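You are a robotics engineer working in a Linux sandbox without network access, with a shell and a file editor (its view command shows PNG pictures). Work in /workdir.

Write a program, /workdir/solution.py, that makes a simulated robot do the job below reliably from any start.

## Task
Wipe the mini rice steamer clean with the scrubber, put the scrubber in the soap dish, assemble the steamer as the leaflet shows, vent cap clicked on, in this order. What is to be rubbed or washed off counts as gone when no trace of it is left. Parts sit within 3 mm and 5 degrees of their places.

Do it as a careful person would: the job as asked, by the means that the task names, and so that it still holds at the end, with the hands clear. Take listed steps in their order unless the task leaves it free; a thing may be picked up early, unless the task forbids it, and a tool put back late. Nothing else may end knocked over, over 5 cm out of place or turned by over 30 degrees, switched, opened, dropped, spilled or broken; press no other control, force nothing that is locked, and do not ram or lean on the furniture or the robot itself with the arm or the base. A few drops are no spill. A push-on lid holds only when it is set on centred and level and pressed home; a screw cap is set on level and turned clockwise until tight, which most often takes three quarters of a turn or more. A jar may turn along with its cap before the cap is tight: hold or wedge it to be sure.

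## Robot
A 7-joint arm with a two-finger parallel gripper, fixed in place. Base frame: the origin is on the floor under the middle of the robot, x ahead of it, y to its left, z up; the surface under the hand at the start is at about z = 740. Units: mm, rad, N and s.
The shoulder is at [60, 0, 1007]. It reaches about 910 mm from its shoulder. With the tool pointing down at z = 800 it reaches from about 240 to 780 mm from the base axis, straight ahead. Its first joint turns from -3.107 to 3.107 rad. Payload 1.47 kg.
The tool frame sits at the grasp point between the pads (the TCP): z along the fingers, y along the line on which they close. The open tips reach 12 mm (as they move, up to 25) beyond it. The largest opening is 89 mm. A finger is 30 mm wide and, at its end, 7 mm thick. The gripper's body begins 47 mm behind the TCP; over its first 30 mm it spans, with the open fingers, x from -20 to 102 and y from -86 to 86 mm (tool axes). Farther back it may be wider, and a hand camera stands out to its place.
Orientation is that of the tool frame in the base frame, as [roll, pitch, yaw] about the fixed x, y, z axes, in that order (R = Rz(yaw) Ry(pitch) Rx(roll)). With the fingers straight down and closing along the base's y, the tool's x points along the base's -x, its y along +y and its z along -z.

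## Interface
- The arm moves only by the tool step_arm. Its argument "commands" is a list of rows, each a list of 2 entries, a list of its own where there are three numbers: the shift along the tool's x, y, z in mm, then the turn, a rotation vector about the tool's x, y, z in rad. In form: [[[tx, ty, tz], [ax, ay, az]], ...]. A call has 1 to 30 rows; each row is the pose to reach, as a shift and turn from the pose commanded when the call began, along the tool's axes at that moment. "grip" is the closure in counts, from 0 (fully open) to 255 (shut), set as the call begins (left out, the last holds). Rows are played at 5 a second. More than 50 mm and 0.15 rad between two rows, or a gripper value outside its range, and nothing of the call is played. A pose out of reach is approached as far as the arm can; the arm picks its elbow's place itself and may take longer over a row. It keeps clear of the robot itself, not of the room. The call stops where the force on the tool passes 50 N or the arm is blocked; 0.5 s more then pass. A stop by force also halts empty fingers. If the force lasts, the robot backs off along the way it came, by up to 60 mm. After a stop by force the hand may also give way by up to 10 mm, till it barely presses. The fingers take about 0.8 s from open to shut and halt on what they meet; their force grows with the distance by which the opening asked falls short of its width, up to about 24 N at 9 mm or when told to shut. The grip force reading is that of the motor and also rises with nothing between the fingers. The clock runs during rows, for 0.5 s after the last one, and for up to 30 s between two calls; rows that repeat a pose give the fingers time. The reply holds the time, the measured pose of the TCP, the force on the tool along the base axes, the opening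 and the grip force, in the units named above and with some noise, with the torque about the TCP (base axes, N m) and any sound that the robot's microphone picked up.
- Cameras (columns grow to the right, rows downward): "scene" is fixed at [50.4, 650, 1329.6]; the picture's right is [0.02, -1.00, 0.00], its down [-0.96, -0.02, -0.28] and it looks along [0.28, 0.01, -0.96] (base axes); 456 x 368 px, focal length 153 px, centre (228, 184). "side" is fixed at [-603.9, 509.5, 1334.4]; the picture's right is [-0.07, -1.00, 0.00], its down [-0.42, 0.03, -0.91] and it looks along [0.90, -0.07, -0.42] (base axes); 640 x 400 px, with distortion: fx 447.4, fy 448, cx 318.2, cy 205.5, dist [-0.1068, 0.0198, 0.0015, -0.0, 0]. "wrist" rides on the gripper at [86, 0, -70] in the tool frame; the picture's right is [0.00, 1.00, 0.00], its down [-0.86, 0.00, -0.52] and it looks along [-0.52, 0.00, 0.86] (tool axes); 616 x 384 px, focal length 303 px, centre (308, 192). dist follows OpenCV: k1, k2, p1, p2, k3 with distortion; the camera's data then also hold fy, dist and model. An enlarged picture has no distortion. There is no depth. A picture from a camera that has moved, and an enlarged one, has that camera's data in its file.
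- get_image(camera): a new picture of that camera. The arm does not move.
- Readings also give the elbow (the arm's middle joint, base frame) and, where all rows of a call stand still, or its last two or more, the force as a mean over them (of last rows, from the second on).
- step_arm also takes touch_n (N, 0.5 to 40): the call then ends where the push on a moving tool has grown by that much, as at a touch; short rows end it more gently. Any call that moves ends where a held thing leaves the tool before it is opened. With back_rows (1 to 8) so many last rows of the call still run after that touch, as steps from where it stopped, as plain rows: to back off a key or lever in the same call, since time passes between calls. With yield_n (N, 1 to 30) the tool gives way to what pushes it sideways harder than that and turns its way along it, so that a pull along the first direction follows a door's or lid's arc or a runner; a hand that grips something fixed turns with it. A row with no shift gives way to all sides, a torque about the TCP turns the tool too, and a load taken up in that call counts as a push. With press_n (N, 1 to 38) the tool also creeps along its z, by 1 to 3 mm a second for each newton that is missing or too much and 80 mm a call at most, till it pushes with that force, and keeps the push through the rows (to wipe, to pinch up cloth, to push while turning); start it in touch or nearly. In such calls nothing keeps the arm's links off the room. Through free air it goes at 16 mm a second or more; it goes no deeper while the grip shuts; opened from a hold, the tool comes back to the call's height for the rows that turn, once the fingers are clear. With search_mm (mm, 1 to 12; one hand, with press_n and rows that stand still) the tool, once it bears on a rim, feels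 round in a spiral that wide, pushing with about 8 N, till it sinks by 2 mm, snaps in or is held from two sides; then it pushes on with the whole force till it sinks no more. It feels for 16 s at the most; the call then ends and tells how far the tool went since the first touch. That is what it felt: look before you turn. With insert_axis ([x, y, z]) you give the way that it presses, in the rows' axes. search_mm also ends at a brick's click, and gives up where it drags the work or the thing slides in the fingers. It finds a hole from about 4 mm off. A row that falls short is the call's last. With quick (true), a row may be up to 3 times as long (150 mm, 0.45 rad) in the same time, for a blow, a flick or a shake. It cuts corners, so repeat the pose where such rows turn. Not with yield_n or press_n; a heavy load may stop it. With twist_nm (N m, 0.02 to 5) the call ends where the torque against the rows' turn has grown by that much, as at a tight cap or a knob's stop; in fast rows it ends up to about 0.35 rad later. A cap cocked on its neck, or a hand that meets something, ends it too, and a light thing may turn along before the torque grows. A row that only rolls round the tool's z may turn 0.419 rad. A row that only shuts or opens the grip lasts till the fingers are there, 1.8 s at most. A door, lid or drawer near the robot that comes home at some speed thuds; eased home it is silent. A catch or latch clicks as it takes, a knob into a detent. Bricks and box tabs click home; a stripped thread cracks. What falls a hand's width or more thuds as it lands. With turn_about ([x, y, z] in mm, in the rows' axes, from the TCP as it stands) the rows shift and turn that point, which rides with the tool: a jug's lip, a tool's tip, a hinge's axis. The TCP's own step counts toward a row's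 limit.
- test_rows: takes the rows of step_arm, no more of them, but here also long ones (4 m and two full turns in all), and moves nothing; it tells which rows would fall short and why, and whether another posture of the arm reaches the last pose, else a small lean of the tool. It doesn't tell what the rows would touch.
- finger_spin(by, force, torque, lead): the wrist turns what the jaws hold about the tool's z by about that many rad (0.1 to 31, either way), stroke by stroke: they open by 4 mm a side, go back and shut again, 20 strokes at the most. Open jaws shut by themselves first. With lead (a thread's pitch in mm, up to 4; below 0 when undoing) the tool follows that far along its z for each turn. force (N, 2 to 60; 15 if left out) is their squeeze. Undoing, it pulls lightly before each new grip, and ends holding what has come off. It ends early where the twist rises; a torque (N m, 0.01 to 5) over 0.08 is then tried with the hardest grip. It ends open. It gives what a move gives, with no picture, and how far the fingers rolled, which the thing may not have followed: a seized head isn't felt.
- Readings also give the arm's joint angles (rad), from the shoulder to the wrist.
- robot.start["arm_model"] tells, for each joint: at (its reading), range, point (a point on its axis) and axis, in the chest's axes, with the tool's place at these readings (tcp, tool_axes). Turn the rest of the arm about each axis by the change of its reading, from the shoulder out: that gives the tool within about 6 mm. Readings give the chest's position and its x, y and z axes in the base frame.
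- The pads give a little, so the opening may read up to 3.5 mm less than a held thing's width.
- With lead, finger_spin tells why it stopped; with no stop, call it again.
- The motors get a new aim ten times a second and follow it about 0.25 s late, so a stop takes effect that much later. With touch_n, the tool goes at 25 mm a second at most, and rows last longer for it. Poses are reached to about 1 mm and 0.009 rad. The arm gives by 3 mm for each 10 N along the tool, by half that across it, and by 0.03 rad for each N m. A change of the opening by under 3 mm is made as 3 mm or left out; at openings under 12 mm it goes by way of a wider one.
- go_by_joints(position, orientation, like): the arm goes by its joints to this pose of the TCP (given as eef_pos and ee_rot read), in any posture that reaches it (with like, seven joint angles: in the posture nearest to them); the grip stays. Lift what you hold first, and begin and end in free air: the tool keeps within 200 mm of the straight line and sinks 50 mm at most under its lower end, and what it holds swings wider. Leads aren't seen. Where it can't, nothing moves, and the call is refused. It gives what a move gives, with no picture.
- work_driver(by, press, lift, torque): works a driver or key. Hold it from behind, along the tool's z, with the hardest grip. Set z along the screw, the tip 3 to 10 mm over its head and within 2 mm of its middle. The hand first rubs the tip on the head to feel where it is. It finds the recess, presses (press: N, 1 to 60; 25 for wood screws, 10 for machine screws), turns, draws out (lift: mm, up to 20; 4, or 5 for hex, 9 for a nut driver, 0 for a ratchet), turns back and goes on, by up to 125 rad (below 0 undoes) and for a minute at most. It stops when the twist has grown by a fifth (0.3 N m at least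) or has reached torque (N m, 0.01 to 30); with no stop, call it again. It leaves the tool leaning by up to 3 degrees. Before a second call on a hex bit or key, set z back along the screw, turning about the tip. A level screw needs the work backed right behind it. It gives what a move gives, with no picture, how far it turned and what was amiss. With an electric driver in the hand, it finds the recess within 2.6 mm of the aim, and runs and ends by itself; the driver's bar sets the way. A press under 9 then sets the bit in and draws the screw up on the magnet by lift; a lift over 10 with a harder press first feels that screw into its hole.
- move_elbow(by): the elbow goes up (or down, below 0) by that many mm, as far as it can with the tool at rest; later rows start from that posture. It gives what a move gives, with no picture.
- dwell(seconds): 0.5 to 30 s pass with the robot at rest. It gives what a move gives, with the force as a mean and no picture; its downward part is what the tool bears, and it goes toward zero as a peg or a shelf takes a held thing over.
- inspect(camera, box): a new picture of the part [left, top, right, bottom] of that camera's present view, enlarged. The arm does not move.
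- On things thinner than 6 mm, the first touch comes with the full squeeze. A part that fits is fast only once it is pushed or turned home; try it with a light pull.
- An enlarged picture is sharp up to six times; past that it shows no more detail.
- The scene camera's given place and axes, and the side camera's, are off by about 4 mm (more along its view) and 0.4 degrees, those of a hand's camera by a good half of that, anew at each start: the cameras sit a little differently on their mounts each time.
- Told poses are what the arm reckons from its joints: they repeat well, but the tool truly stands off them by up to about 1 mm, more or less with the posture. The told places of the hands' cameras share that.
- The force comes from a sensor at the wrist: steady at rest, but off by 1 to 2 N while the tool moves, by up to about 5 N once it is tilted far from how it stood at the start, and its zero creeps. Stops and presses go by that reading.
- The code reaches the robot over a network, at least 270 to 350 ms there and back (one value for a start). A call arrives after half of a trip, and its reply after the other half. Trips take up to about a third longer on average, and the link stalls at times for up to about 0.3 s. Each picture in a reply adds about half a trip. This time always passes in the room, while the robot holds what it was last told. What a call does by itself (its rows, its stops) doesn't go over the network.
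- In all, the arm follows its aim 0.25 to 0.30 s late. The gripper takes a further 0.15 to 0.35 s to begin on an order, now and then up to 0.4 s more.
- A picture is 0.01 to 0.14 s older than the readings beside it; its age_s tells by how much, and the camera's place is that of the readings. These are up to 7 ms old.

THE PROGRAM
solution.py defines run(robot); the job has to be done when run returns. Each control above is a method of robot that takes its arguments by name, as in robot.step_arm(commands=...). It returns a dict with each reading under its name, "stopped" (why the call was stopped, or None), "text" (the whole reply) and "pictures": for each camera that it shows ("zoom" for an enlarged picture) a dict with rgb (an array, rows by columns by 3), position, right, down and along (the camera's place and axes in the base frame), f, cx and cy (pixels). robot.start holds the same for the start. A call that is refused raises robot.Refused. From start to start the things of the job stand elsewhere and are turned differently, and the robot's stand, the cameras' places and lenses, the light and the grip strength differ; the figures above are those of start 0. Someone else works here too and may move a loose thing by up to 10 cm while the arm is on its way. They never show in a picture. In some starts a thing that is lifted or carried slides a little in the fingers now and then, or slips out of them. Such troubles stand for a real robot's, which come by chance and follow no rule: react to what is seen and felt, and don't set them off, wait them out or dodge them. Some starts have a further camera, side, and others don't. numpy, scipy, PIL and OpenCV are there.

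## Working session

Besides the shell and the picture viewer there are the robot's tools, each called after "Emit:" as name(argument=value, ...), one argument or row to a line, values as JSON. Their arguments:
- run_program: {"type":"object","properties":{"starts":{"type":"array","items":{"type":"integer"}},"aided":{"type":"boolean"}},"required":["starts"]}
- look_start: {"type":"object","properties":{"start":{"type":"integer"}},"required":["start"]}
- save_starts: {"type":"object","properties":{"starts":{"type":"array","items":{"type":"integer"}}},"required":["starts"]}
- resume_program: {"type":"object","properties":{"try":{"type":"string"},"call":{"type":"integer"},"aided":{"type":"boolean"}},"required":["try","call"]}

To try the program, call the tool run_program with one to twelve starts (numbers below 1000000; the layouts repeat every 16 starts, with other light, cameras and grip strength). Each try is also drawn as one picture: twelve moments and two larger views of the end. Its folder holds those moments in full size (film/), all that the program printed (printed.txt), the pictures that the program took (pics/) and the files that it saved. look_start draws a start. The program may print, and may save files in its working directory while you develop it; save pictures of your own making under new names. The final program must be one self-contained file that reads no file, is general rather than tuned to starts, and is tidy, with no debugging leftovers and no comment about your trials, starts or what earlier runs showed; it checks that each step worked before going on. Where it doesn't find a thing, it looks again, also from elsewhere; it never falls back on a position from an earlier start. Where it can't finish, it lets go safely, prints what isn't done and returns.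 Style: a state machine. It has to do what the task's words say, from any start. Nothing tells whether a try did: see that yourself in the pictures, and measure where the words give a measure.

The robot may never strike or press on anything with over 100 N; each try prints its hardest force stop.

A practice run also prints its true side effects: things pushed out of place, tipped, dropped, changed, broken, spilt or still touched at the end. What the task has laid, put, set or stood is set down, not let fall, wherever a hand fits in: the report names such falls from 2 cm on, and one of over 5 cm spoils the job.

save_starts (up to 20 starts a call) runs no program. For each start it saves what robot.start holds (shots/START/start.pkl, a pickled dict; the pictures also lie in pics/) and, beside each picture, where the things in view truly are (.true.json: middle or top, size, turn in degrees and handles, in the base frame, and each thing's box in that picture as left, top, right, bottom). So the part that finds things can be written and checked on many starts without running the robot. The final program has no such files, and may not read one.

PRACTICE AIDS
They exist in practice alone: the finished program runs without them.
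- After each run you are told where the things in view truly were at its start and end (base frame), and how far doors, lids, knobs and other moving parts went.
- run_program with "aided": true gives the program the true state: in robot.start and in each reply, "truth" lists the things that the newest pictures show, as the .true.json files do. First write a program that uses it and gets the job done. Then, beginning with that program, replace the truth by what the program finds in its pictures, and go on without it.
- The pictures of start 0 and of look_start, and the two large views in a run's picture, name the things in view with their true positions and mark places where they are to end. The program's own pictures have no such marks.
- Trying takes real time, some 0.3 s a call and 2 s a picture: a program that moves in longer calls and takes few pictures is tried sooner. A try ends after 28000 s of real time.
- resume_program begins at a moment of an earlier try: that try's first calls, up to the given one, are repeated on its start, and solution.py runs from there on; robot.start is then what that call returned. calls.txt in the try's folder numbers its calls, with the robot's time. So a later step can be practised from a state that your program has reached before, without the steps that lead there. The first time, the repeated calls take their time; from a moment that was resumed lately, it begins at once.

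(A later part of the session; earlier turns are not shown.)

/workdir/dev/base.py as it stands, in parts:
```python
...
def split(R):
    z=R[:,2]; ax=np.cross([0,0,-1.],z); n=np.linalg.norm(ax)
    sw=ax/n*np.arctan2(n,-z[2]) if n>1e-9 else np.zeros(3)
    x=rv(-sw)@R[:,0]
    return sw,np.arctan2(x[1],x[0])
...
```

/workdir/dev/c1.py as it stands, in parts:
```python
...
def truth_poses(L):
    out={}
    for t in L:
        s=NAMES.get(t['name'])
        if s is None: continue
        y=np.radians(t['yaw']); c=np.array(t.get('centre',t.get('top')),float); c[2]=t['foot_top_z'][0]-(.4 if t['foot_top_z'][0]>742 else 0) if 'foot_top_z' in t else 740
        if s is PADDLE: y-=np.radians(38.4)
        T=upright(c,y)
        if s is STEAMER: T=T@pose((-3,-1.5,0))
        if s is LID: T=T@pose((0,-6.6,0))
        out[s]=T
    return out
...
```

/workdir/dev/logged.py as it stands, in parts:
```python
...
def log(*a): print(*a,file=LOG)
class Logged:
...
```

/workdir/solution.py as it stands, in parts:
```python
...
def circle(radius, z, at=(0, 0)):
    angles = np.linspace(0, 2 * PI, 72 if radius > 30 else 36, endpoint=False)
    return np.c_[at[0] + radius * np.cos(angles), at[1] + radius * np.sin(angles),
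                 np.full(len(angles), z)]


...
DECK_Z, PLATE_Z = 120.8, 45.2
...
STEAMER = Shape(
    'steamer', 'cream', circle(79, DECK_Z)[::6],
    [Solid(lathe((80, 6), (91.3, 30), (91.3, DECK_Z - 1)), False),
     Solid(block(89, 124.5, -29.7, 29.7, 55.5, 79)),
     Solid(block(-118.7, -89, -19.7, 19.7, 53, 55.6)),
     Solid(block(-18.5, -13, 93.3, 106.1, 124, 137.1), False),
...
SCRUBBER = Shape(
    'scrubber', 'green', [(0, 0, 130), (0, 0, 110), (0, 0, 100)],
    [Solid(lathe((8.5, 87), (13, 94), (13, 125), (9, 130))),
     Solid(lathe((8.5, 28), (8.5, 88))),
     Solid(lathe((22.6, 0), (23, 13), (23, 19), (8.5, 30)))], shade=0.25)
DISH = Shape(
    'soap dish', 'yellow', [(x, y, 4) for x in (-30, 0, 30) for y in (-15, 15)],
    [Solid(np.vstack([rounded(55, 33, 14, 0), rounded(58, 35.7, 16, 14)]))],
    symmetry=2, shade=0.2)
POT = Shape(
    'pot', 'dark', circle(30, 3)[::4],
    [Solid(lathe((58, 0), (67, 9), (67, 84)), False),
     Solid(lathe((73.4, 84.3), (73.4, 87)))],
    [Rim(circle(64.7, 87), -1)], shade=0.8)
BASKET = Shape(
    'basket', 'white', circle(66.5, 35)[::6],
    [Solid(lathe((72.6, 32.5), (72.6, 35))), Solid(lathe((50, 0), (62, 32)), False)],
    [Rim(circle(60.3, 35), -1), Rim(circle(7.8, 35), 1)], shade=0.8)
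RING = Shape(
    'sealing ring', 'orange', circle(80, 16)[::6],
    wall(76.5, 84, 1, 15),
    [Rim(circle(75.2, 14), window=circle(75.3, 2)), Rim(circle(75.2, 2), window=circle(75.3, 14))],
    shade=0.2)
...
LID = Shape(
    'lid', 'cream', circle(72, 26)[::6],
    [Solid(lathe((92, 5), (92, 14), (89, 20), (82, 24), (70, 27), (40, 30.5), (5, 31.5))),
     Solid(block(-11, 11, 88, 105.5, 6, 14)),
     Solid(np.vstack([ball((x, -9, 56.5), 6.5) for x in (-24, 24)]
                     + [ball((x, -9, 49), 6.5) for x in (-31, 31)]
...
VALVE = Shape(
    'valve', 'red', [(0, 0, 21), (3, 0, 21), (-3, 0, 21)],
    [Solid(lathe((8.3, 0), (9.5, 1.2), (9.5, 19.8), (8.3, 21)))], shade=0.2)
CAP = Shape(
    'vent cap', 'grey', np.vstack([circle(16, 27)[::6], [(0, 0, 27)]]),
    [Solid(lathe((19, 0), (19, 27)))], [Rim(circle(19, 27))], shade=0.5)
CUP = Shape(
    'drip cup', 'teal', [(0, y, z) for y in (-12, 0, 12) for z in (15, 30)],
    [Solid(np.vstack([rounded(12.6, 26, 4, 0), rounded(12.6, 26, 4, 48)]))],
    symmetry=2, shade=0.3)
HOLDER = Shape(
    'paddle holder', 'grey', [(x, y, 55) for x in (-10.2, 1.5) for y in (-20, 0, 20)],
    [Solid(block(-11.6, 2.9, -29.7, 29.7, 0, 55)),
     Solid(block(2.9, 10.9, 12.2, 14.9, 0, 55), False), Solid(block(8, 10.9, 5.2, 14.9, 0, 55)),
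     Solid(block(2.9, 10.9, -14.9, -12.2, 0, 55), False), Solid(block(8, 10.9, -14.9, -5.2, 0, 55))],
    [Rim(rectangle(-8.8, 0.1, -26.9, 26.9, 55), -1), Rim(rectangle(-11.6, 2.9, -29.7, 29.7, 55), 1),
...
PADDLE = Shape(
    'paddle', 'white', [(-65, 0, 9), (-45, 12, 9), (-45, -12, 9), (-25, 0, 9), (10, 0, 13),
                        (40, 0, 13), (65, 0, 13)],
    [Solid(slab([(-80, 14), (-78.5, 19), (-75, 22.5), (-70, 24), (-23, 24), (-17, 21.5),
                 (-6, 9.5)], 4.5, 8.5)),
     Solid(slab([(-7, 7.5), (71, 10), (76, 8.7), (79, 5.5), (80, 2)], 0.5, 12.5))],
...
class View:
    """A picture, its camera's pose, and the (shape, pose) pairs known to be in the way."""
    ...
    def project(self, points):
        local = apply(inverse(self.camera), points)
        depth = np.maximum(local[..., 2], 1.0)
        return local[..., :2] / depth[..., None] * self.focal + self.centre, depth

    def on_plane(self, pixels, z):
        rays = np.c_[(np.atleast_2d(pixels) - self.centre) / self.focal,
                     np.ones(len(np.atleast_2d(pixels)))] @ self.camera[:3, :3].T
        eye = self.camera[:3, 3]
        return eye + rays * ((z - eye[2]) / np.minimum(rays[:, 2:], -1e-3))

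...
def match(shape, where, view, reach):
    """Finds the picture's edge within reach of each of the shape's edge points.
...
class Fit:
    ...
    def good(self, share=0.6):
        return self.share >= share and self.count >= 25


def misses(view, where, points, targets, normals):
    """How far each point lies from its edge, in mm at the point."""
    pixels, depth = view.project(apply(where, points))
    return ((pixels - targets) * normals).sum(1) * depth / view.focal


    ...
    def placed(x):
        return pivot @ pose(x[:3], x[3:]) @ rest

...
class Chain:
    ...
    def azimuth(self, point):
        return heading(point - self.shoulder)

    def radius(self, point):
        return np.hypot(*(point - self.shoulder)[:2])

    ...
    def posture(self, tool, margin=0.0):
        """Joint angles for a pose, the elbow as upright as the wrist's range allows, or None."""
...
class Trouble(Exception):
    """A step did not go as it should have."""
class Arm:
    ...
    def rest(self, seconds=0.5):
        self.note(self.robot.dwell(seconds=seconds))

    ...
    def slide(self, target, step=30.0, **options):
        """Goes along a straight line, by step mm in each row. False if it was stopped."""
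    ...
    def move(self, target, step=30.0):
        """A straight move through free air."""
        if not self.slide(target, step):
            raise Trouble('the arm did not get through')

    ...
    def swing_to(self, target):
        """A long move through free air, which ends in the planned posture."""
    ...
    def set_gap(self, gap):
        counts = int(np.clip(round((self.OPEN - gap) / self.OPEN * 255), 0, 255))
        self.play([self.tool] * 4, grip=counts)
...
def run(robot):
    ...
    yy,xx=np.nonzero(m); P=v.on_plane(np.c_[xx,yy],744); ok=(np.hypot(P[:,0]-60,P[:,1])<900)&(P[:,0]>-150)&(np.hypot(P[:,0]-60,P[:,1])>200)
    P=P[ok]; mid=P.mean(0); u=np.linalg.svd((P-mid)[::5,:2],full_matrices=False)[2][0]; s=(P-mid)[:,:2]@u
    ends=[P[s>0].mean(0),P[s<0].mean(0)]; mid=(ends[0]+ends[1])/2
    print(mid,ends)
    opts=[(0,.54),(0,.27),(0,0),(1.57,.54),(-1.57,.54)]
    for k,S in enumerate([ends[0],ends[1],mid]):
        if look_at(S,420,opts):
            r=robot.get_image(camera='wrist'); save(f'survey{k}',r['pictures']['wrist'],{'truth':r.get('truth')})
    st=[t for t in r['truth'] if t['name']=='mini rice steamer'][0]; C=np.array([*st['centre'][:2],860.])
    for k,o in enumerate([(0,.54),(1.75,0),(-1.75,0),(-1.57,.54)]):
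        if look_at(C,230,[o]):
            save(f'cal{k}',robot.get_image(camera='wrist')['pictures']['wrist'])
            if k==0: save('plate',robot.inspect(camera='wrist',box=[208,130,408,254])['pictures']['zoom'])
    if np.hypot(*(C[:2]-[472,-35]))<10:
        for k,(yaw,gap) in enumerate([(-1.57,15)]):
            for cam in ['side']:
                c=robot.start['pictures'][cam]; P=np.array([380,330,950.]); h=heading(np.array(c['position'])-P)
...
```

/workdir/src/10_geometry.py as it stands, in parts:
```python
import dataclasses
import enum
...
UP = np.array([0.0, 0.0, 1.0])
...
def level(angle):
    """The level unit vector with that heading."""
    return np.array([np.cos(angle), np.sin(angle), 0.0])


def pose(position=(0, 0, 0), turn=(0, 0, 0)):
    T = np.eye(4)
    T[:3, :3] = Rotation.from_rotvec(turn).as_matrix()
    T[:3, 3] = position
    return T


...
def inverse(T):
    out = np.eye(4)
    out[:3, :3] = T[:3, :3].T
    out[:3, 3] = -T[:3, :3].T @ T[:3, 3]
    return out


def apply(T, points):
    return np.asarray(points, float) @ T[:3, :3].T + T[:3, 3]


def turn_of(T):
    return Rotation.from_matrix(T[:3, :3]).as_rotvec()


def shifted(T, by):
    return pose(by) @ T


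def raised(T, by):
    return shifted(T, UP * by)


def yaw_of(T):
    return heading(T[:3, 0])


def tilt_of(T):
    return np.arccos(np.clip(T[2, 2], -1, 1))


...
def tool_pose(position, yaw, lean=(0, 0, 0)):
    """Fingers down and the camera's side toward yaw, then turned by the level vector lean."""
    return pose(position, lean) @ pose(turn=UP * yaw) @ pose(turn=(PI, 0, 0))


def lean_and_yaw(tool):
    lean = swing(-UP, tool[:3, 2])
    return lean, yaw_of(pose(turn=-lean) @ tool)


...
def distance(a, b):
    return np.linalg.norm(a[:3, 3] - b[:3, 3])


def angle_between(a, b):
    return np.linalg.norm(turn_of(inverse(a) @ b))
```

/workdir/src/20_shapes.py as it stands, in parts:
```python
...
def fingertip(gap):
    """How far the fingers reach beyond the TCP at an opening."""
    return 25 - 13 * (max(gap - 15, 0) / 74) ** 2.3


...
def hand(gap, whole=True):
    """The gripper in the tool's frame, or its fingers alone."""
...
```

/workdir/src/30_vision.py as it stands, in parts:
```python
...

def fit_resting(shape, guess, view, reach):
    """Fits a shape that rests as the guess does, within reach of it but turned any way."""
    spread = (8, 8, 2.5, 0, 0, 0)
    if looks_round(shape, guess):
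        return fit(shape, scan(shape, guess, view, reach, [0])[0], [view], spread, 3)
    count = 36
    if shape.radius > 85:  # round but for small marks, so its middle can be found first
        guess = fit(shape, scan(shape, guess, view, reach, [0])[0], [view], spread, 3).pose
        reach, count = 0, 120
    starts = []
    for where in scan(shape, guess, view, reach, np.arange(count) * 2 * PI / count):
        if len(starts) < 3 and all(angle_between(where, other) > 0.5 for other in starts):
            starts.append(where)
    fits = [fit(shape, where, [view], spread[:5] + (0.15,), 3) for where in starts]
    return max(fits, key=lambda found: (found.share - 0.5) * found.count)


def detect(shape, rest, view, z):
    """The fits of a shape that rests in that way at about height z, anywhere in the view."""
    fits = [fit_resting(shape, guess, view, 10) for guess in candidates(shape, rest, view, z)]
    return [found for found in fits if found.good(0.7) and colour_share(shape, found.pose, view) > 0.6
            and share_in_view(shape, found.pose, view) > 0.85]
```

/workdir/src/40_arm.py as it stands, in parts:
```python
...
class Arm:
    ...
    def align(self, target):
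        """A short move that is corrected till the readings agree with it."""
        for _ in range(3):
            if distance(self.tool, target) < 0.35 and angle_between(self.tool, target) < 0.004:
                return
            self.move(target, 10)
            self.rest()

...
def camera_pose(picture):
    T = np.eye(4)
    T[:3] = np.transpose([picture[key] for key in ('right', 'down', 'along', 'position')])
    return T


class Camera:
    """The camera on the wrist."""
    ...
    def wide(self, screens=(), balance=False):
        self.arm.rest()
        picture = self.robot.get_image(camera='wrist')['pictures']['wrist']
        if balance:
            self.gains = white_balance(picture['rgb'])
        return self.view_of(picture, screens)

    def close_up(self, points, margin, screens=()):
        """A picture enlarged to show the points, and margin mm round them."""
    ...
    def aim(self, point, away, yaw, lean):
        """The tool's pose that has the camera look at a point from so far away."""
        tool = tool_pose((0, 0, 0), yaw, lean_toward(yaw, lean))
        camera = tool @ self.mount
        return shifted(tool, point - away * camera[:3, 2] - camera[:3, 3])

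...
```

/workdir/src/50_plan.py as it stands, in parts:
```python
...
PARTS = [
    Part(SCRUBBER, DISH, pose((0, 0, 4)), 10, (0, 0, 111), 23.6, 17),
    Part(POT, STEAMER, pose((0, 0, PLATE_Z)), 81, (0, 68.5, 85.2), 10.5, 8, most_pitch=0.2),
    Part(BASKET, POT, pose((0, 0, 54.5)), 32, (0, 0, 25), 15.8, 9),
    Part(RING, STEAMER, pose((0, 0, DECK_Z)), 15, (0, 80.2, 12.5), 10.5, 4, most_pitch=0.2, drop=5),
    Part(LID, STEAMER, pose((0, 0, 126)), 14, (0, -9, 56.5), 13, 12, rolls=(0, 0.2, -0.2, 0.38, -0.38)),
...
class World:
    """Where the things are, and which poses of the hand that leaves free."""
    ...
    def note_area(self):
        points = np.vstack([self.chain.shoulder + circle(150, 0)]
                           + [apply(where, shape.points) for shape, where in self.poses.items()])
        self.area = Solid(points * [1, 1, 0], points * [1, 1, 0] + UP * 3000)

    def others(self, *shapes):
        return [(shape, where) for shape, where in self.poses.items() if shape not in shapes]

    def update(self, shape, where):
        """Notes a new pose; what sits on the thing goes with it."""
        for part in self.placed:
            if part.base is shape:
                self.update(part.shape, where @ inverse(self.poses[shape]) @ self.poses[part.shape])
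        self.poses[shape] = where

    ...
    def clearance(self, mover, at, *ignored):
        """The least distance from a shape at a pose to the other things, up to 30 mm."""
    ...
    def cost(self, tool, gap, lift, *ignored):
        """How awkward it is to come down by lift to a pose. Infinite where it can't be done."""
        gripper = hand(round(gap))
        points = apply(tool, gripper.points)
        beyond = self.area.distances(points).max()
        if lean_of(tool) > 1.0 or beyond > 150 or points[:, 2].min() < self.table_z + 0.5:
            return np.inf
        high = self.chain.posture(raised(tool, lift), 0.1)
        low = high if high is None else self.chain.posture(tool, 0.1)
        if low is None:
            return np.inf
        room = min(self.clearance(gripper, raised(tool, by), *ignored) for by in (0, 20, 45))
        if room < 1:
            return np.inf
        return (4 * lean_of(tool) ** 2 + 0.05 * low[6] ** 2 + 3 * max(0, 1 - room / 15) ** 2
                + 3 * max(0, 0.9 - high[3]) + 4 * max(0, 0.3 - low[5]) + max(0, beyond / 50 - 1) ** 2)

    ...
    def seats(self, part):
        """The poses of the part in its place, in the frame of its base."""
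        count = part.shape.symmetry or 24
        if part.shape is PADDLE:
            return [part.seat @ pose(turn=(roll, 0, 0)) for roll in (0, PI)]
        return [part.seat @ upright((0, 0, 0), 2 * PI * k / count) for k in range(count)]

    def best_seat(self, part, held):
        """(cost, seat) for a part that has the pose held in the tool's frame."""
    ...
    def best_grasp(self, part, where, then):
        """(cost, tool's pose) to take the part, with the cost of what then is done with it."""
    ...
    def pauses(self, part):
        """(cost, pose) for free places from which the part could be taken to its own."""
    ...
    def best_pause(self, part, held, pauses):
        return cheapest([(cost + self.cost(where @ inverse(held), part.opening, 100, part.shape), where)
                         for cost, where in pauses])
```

```bash
cd /workdir; sed -i 's/raised(tool, lift), 0.1)/raised(tool, lift), 0.04)/; s/posture(tool, 0.1)/posture(tool, 0.04)/' src/50_plan.py
cat > src/60_job.py <<'E'
# ---------------------------------------------------------------------------------------
# The job, as a state machine
# ---------------------------------------------------------------------------------------

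class State(enum.Enum):
    """Each state is carried out by the Job's method of that name, which gives the next one."""
    SURVEY = 'survey'
    CHOOSE = 'choose'
    SEARCH = 'search'
    PICK = 'pick'
    WIPE = 'wipe'
    REGRIP = 'regrip'
    PLACE = 'place'
    PUSH = 'push'
    CHECK = 'check'
    RECOVER = 'recover'
    GIVE_UP = 'give_up'
    DONE = 'done'


SHAPES = [STEAMER, LID, POT, BASKET, RING, DISH, SCRUBBER, PADDLE, HOLDER, CUP, CAP, VALVE]
STRAIGHT_DOWN = 0.54  # the lean of the hand at which its camera looks straight down
MOST_FAILURES = 6     # for each part


def tray_points(picture, chain, z):
    """The middle between the two trays and the middle of each, as a fixed camera shows them."""
    view = View(picture, camera_pose(picture))
    rows, columns = np.nonzero(view.rgb[..., 2] > 1.5 * view.rgb[..., 0] + 5)
    points = view.on_plane(np.c_[columns, rows], z)
    reach = np.linalg.norm((points - chain.shoulder)[:, :2], axis=1)
    points = points[(reach > 200) & (reach < 900) & (points[:, 0] > -150)]
    if len(points) < 200:
        return [chain.shoulder * [1, 1, 0] + 500 * level(azimuth) + UP * z for azimuth in (0.4, 1.1, -0.3)]
    offsets = points - points.mean(axis=0)
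    side = offsets @ np.linalg.svd(offsets, full_matrices=False)[2][0] > 0
    ends = [points[side].mean(axis=0), points[~side].mean(axis=0)]
    return [(ends[0] + ends[1]) / 2, *ends]


class Job:
    def __init__(self, robot):
        self.robot, self.arm = robot, Arm(robot)
        self.camera, self.world = Camera(robot, self.arm), World(self.arm.chain)
        self.lookouts = tray_points(robot.start['pictures']['scene'], self.arm.chain, self.world.table_z)
        self.part = None       # the part that is being dealt with
        self.held = None       # its pose in the tool's frame, while it is in the hand
        self.origin = None     # its pose before it was picked up
        self.pauses = None     # the free places for a change of grip, where it needs one
        self.last_seen = {}    # where the things that have gone missing were
        self.clean = False
        self.failures = collections.Counter()

    def run(self):
        state = State.SURVEY
        while state is not State.DONE:
            try:
                state = getattr(self, state.value)()
            except (Trouble, self.robot.Refused) as trouble:
                print(f'{state.value} ({self.part.shape.name if self.part else "start"}): {trouble}')
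                self.failures[self.part] += 1
                state = State.RECOVER if self.failures[self.part] <= MOST_FAILURES else State.GIVE_UP

    # ----- getting about

    def perch(self, tool):
        """The nearest pose from which the hand and its load pass over everything."""
        points = [hand(round(self.arm.gap)).points]
        if self.held is not None:
            points.append(apply(self.held, self.part.shape.points))
        lowest = apply(tool, np.vstack(points))[:, 2].min()
        tool = raised(tool, max(0, self.world.top() + 35 - lowest))
        chain = self.arm.chain
        inward = -level(chain.azimuth(tool[:3, 3]))
        while chain.radius(tool[:3, 3]) > 380 and (chain.radius(tool[:3, 3]) > 620
                                                   or chain.posture(tool, 0.15) is None):
            tool = shifted(tool, 20 * inward)
        return tool

    def rise(self):
        """Straight up as far as the arm reaches, and on to the perch."""
        start, perch = self.arm.tool, self.perch(self.arm.tool)
        height = perch[2, 3] - start[2, 3]
        while height > 5 and self.arm.chain.posture(raised(start, height), 0.02) is None:
            height -= 10
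        if height > 5:
            self.arm.move(raised(start, height), 20)
        if distance(self.arm.tool, perch) > 8:
            self.arm.move(perch)

    def go_to(self, tool):
        if np.linalg.norm((tool - self.arm.tool)[:2, 3]) > 30 or angle_between(tool, self.arm.tool) > 0.25:
            self.rise()
            self.arm.swing_to(self.perch(tool))
        if distance(self.arm.tool, tool) > 2 or angle_between(tool, self.arm.tool) > 0.01:
            self.arm.move(tool)

    def go_look(self, point, away, ways):
        """Points the camera at a point in the first of the ways (yaw, lean) that is in reach."""
        for turn, lean in ways:
            tool = self.camera.aim(point, away, self.arm.chain.azimuth(point) + turn, lean)
            if self.arm.chain.posture(tool, 0.08) is not None:
                self.go_to(tool)
                return True
        return False

    # ----- finding things

    def look_for(self, shapes, points):
        """Looks down on one point after another till the shapes have been found."""
        for point in points:
            missing = [shape for shape in shapes if shape not in self.world.poses]
            if missing and self.go_look(point, 420, [(0, STRAIGHT_DOWN), (0, 0.27), (0, 0)]):
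                view = self.camera.wide(self.world.others(), balance=True)
                for shape in missing:
                    fits = [found for found in detect(shape, np.eye(4), view, self.world.table_z + 2)
                            if self.world.clearance(shape, found.pose) > -4]
                    if fits:
                        self.world.poses[shape] = max(fits, key=lambda found: found.share).pose
                        view.screens.append((shape, self.world.poses[shape]))
        return all(shape in self.world.poses for shape in shapes)

    def further_lookouts(self):
        outward = level(self.arm.chain.azimuth(self.lookouts[0]))
        return [point + outward * by for by in (-130, 130) for point in self.lookouts]

    def calibrate(self):
        """Looks at the steamer from several sides, to place both it and the camera."""
        guess, views = self.world.poses.pop(STEAMER), []
        for way in (-1.57, STRAIGHT_DOWN), (-1.75, 0), (1.75, 0), (0, STRAIGHT_DOWN):
            if self.go_look(apply(guess, UP * DECK_Z), 230, [way]):
                views.append(self.camera.wide())
        if len(views) > 2:
            guess = fit_resting(STEAMER, guess, views[-1], 8).pose
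            found = self.camera.calibrate(STEAMER, guess, views)
            if found.good():
                self.world.poses[STEAMER], self.world.table_z = found.pose, found.pose[2, 3]
                return
        raise Trouble('the steamer does not show clearly')

    def lose(self, shape, why):
        self.last_seen[shape] = self.world.poses.pop(shape)[:3, 3]
        raise Trouble(f'the {shape.name} {why}')

    def picture_of(self, shape, where, margin):
        screens = self.world.others(shape)
        if self.held is not None and shape is not self.part.shape:
            screens.append((self.part.shape, self.arm.tool @ self.held))
        return self.camera.close_up(apply(where, shape.points), margin, screens)

    def measure_held(self):
        """Finds how the part sits in the fingers now."""
        self.arm.rest()
        part, tool = self.part, self.arm.tool
        view = self.picture_of(part.shape, tool @ self.held, 12)
        pivot = tool @ pose(apply(self.held, part.pinch))
        sag = 0.15 if part.pinch[1] else 0.02
        found = fit(part.shape, tool @ self.held, [view], (4, 0.5, 4, sag, 0.1, 0.02), 6, pivot)
        if not found.good(0.5):
            raise Trouble('it does not show clearly in the hand')
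        self.held = inverse(tool) @ found.pose

    def measure_base(self, shape, spread):
        """Finds again the thing that is to take the part."""
        guess = self.world.poses[shape]
        found = fit(shape, guess, [self.picture_of(shape, guess, 10)],
                    (spread, spread, 0.4, 0, 0, spread / 100 if shape.symmetry else 0), 2 * spread)
        if found.good(0.5):
            self.world.update(shape, found.pose)

    # ----- handling

    def grips(self):
        return abs(self.arm.gap - self.part.width) < 6

    def lower(self, goal, force):
        """Lowers the held part till it touches; tells how far over the goal that is."""
        self.arm.slide(raised(goal, -5) @ inverse(self.held), 3, touch_n=force)
        return (self.arm.tool @ self.held - goal)[2, 3]

    def let_go(self):
        self.world.poses[self.part.shape] = self.arm.tool @ self.held
        self.held = None
        self.arm.set_gap(self.part.width + 12)

    def carry_on(self):
        """The state that comes next for the part in the hand."""
        if self.part.shape is SCRUBBER and not self.clean:
            return State.WIPE
        return State.REGRIP if self.pauses else State.PLACE

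    # ----- the states

    def survey(self):
        if not self.look_for([STEAMER], self.lookouts + self.further_lookouts()):
            raise Trouble('the steamer is not to be seen')
        self.calibrate()
        self.look_for(SHAPES, self.lookouts + self.further_lookouts())
        self.world.note_area()
        return State.CHOOSE

    def choose(self):
        to_do = [part for part in PARTS if part not in self.world.placed]
        if not to_do:
            self.rise()
            print('The steamer is clean and assembled.')
            return State.DONE
        self.part = to_do[0]
        known = self.part.shape in self.world.poses and self.part.base in self.world.poses
        return State.PICK if known else State.SEARCH

    def search(self):
        wanted = [shape for shape in (self.part.shape, self.part.base) if shape not in self.world.poses]
        points = [self.last_seen[shape] for shape in wanted if shape in self.last_seen]
        self.arm.set_gap(Arm.OPEN)
        if not self.look_for(wanted, points + self.lookouts + self.further_lookouts()):
            raise Trouble('not to be seen')
        return State.PICK

    def pick(self):
        part, arm, world = self.part, self.arm, self.world
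        shape, where = part.shape, world.poses[part.shape]
        self.pauses = None
        cost, tool = world.best_grasp(part, where, world.best_seat)
        if cost > 8:
            self.pauses = world.pauses(part)
            cost, tool = world.best_grasp(part, where, functools.partial(world.best_pause, pauses=self.pauses))
        if cost == np.inf:
            self.lose(shape, 'cannot be taken where it is')
        grasp = inverse(where) @ tool
        over = apply(where, shape.points)[:, 2].max() + 12 - apply(tool, hand(round(part.opening)).points)[:, 2].min()

        arm.set_gap(part.opening)
        self.go_to(raised(tool, 100))
        far = self.picture_of(shape, where, 20)
        first = fit(shape, where, [far], (6, 6, 2.5, 0, 0, 0.1 * bool(shape.symmetry)), 6)
        if not first.good(0.6):
            self.lose(shape, 'is no longer where it was')
        arm.move(raised(first.pose @ grasp, over))
        near = self.picture_of(shape, first.pose, 10)
        spread = (2, 2, 1.5, 0, 0, 0.03 * bool(shape.symmetry))
        second = fit(shape, first.pose, [near], spread, 3)
        if not second.good(0.55):
            self.lose(shape, 'is no longer where it was')
        if distance(first.pose, second.pose) < 3:
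            second = fit(shape, second.pose, [far, near], spread, 1.5)
        world.poses[shape] = self.origin = where = second.pose

        tool = where @ grasp
        arm.align(raised(tool, over))
        if not arm.slide(tool, 4, touch_n=5):
            if distance(arm.tool, tool) > 3:
                self.lose(shape, 'is in the way of the fingers')
            arm.move(raised(arm.tool, 1.5))
        arm.set_gap(0)
        if not self.grips():
            self.lose(shape, 'is not between the fingers')
        self.held = inverse(arm.tool) @ world.poses.pop(shape)
        if shape.radius > 70 and shape is not PADDLE:
            world.vacated.append((where[:3, 3], shape.radius))
        arm.move(raised(arm.tool, 30), 10)
        self.rise()
        return self.carry_on()

    def wipe(self):
        self.clean = True
        return State.PLACE

    def regrip(self):
        cost, goal = self.world.best_pause(self.part, self.held, self.pauses)
        if cost == np.inf:
            raise Trouble('there is no free place to set it down')
        self.go_to(raised(goal, 60) @ inverse(self.held))
        self.measure_held()
        self.arm.move(raised(goal, 10) @ inverse(self.held))
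        if self.lower(goal, 3) > 4:
            raise Trouble('something is in the way')
        self.let_go()
        self.world.poses[self.part.shape] = goal
        return State.PICK

    def place(self):
        part, arm, world = self.part, self.arm, self.world
        cost, seat = world.best_seat(part, self.held)
        if cost == np.inf:
            raise Trouble('its place is out of reach')

        def over_seat(height):
            return raised(world.poses[part.base] @ seat, height) @ inverse(self.held)

        self.go_to(over_seat(part.entry + 25))
        self.measure_base(part.base, 2.5)
        self.measure_held()
        arm.move(over_seat(part.entry + 6), 10)
        self.measure_held()
        self.measure_base(part.base, 0.7)
        arm.align(over_seat(part.entry + 6))
        short = self.lower(world.poses[part.base] @ seat, 4)
        print(f'{part.shape.name}: short by {short:.1f}')
        if short > part.drop + 6:
            raise Trouble('it meets something on the way in')
        self.let_go()
        return State.PUSH if part.push else State.CHECK

    def push(self):
        part, arm = self.part, self.arm
        top = apply(self.world.poses[part.shape], UP * part.shape.height)
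        tool = tool_pose(top + UP * fingertip(0), lean_and_yaw(arm.tool)[1])
        arm.move(raised(arm.tool, 25))
        arm.set_gap(12)
        arm.align(raised(tool, 6))
        arm.slide(raised(tool, -22), 1.5, touch_n=part.push)
        return State.CHECK

    def check(self):
        part, world = self.part, self.world
        guess = world.poses[part.shape]
        seat = min((world.poses[part.base] @ seat for seat in world.seats(part)),
                   key=lambda seat: angle_between(seat, guess))
        self.arm.move(raised(self.arm.tool, 55))
        found = fit(part.shape, seat, [self.picture_of(part.shape, seat, 10)], (3, 3, 3, 0.05, 0.05, 0.05), 4)
        print(f'{part.shape.name}: {(inverse(world.poses[part.base]) @ found.pose)[:3, 3]}',
              np.degrees(turn_of(inverse(seat) @ found.pose)), found.share)
        world.poses[part.shape] = shifted(seat, (found.pose - seat)[:3, 3])
        world.placed.append(part)
        return State.CHOOSE

    def recover(self):
        if self.held is not None and not self.grips():
            self.last_seen[self.part.shape] = (self.arm.tool @ self.held)[:3, 3] * [1, 1, 0] + UP * self.world.table_z
            self.held = None
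        if self.held is None and self.part is not None:
            self.arm.set_gap(max(self.arm.gap, self.part.width + 12))
        self.rise()
        if self.held is not None:
            return self.carry_on()
        return State.SURVEY if self.world.area is None else State.CHOOSE

    def give_up(self):
        print('Not done:', ', '.join(part.shape.name for part in PARTS if part not in self.world.placed))
        return State.DONE


def run(robot):
    Job(robot).run()
E
sed -i 's/^import dataclasses$/import collections\nimport dataclasses/' src/10_geometry.py
cat > dev/hooks.py <<'E'
import pickle, os, sys, traceback
os.makedirs('ov',exist_ok=True)
def overlay(v,items,txt=''):
    im=np.clip(v.rgb[...,::-1],0,255).astype(np.uint8).copy()
    for shape,where in items:
        p,q,n,ok=match(shape,where,v,0.8)
        if len(p):
            r=np.abs(misses(v,where,p,q,n))
            for u,o,e in zip(v.project(apply(where,p))[0],ok,r):
                cv2.circle(im,tuple(np.round(u*16).astype(int).tolist()),20,(0,255,0) if o and e<.6 else (255,0,255),-1,cv2.LINE_AA,4)
    cv2.putText(im,txt,(3,30),0,.5,(0,255,255),1); return im
_fit=fit; ROBOT=None; NF=[0]
def fit(shape,guess,views,spread,reach,pivot=None):
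    f=_fit(shape,guess,views,spread,reach,pivot)
    who=sys._getframe(1).f_code.co_name
    if who not in ('fit_resting','<listcomp>'):
        NF[0]+=1; d=inverse(guess)@f.pose; B=np.eye(4) if pivot is None else pivot
        name='%03d_%s_%s'%(NF[0],who,shape.name.split()[-1])
        log('FIT',name,'share %.2f n %d'%(f.share,f.count),'at',f.pose[:3,3],'yaw %.1f tilt %.1f'%(np.degrees(yaw_of(f.pose)),np.degrees(tilt_of(f.pose))),'d',B[:3,:3].T@(f.pose-guess)[:3,3],np.degrees(B[:3,:3].T@guess[:3,:3]@turn_of(d)))
        cv2.imwrite('ov/'+name+'.png',overlay(views[-1],[(shape,f.pose)],'%.2f'%f.share))
        v=views[-1]
        pickle.dump(dict(rgb=np.clip(v.rgb,0,255).astype(np.uint8),f=v.focal,c=v.centre,cam=v.camera,screens=[(s.name,w) for s,w in v.screens],shape=shape.name,guess=guess,pose=f.pose,spread=spread,reach=reach,pivot=pivot,gap=JOB.arm.gap,tool=JOB.arm.tool),open('ov/'+name+'.pkl','wb'))
    return f
for _s in State:
    if _s is State.DONE: continue
    def _w(f,name):
        def g(self):
            log('==',name,self.part.shape.name if self.part else '','call',self.robot.n)
            try: r=f(self)
            except Exception as e: log('!!',repr(e)); raise
            if name=='survey':
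                for s,w in self.world.poses.items(): log('   ',s.name,w[:3,3],np.degrees(yaw_of(w)).round(1))
            if name=='check' and self.robot.truth: log('TRUTH',[(k[-6:],t.get('centre'),t.get('yaw'),t.get('tilt'),t.get('foot_top_z')) for k,t in self.robot.truth.items() if k.split()[-1]==self.part.shape.name.split()[-1] or k=='mini rice steamer'])
            return r
        return g
    setattr(Job,_s.value,_w(getattr(Job,_s.value),_s.value))
def run(robot):
    global JOB
    JOB=Job(Logged(robot)); JOB.run()
E
cat > mk.sh <<'E'
#!/bin/bash
cd /workdir
if [ "$1" = final ]; then cat src/*.py > solution.py; else cat src/*.py dev/logged.py dev/hooks.py $@ > solution.py; fi
python -m py_compile solution.py && python -m pyflakes solution.py 2>/dev/null | grep -v -i "redefin\|imported but" ; true
E
chmod +x mk.sh; ./mk.sh
```

```text
(no output)
```

Emit:
run_program(
  starts=[1],
  aided=true,
)

```text
start 1: the program ran to its end; ended at 385 s after 244 calls; force stops 0; side effects: mini lid is still touched; picture: runs/011_start1/film.png
truly, at the start (base frame, mm): scrubber middle [549.0, 252.0, 809.0], turned 85.0 degrees; mini rice steamer middle [470.0, 65.0, 812.0], turned -90.0 degrees; wand dish top [277.0, 95.0, 744.0], turned 52.0 degrees; mini steamer pot middle [322.0, 321.0, 787.0], turned 85.0 degrees; steam basket middle [330.0, -294.0, 761.0], turned 90.0 degrees; sealing ring middle [511.0, -198.0, 752.0], turned 90.0 degrees; mini steamer lid middle [500.0, 401.0, 776.0], turned 23.0 degrees; steam valve middle [368.0, 457.0, 754.0], turned 85.0 degrees; drip cup middle [286.0, -38.0, 764.0], turned -147.0 degrees; paddle holder middle [289.0, 461.0, 771.0], turned -20.0 degrees; mini rice paddle middle [511.0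, -338.0, 750.0], turned 39.0 degrees; vent cap middle [373.0, -174.0, 757.0], turned 90.0 degrees
truly, at the end (base frame, mm): scrubber middle [278.0, 95.0, 809.0], turned 122.0 degrees; mini rice steamer middle [470.0, 65.0, 812.0], turned -90.0 degrees; wand dish top [277.0, 95.0, 744.0], turned 52.0 degrees; mini steamer pot middle [469.0, 68.0, 829.0], turned 53.0 degrees; steam basket middle [471.0, 68.0, 858.0], turned 149.0 degrees; sealing ring middle [469.0, 67.0, 870.0], turned 120.0 degrees; mini steamer lid middle [483.0, 68.0, 936.0], turned -90.0 degrees; steam valve middle [366.0, 460.0, 754.0], turned 85.0 degrees; drip cup middle [286.0, -38.0, 764.0], turned -147.0 degrees; paddle holder middle [288.0, 464.0, 771.0], turned -20.0 degrees; mini rice paddle middle [511.0, -338.0, 750.0], turned 39.0 degrees; vent cap middle [373.0, -174.0, 757.0], turned 90.0 degrees; soap dish middle [277.0, 95.0, 747.0], turned 52.0 degrees; leaflet middle [773.0, 1.0, 873.0], turned -83.0 degrees; dish tray middle [421.0, 370.0, 746.0], turned -95.0 degrees; dish tray middle [428.0, -239.0, 746.0], turned -90.0 degrees
scrubber: short by -1.0
scrubber: [ 0.74 -0.54  4.15] [-0.05 -0.11 -0.19] 1.0
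pick (pot): the pot is no longer where it was
pot: short by 0.3
pot: [ 0.2   0.42 45.78] [ 0.22 -0.01 -0.43] 0.9621621621621622
basket: short by 0.2
basket: [ 0.47  0.62 54.76] [-0.13  0.14 -0.23] 0.9691358024691358
sealing ring: short by 6.4
sealing ring: [  1.07   0.17 121.74] [-0.12 -0.14 -0.04] 0.9769230769230769
place (lid): it does not show clearly in the hand
place (lid): it does not show clearly in the hand
place (lid): it does not show clearly in the hand
place (lid): it does not show clearly in the hand
place (lid): it does not show clearly in the hand
place (lid): it does not show clearly in the hand
place (lid): it does not show clearly in the hand
Not done: lid, valve, vent cap, drip cup, paddle holder, paddle
```

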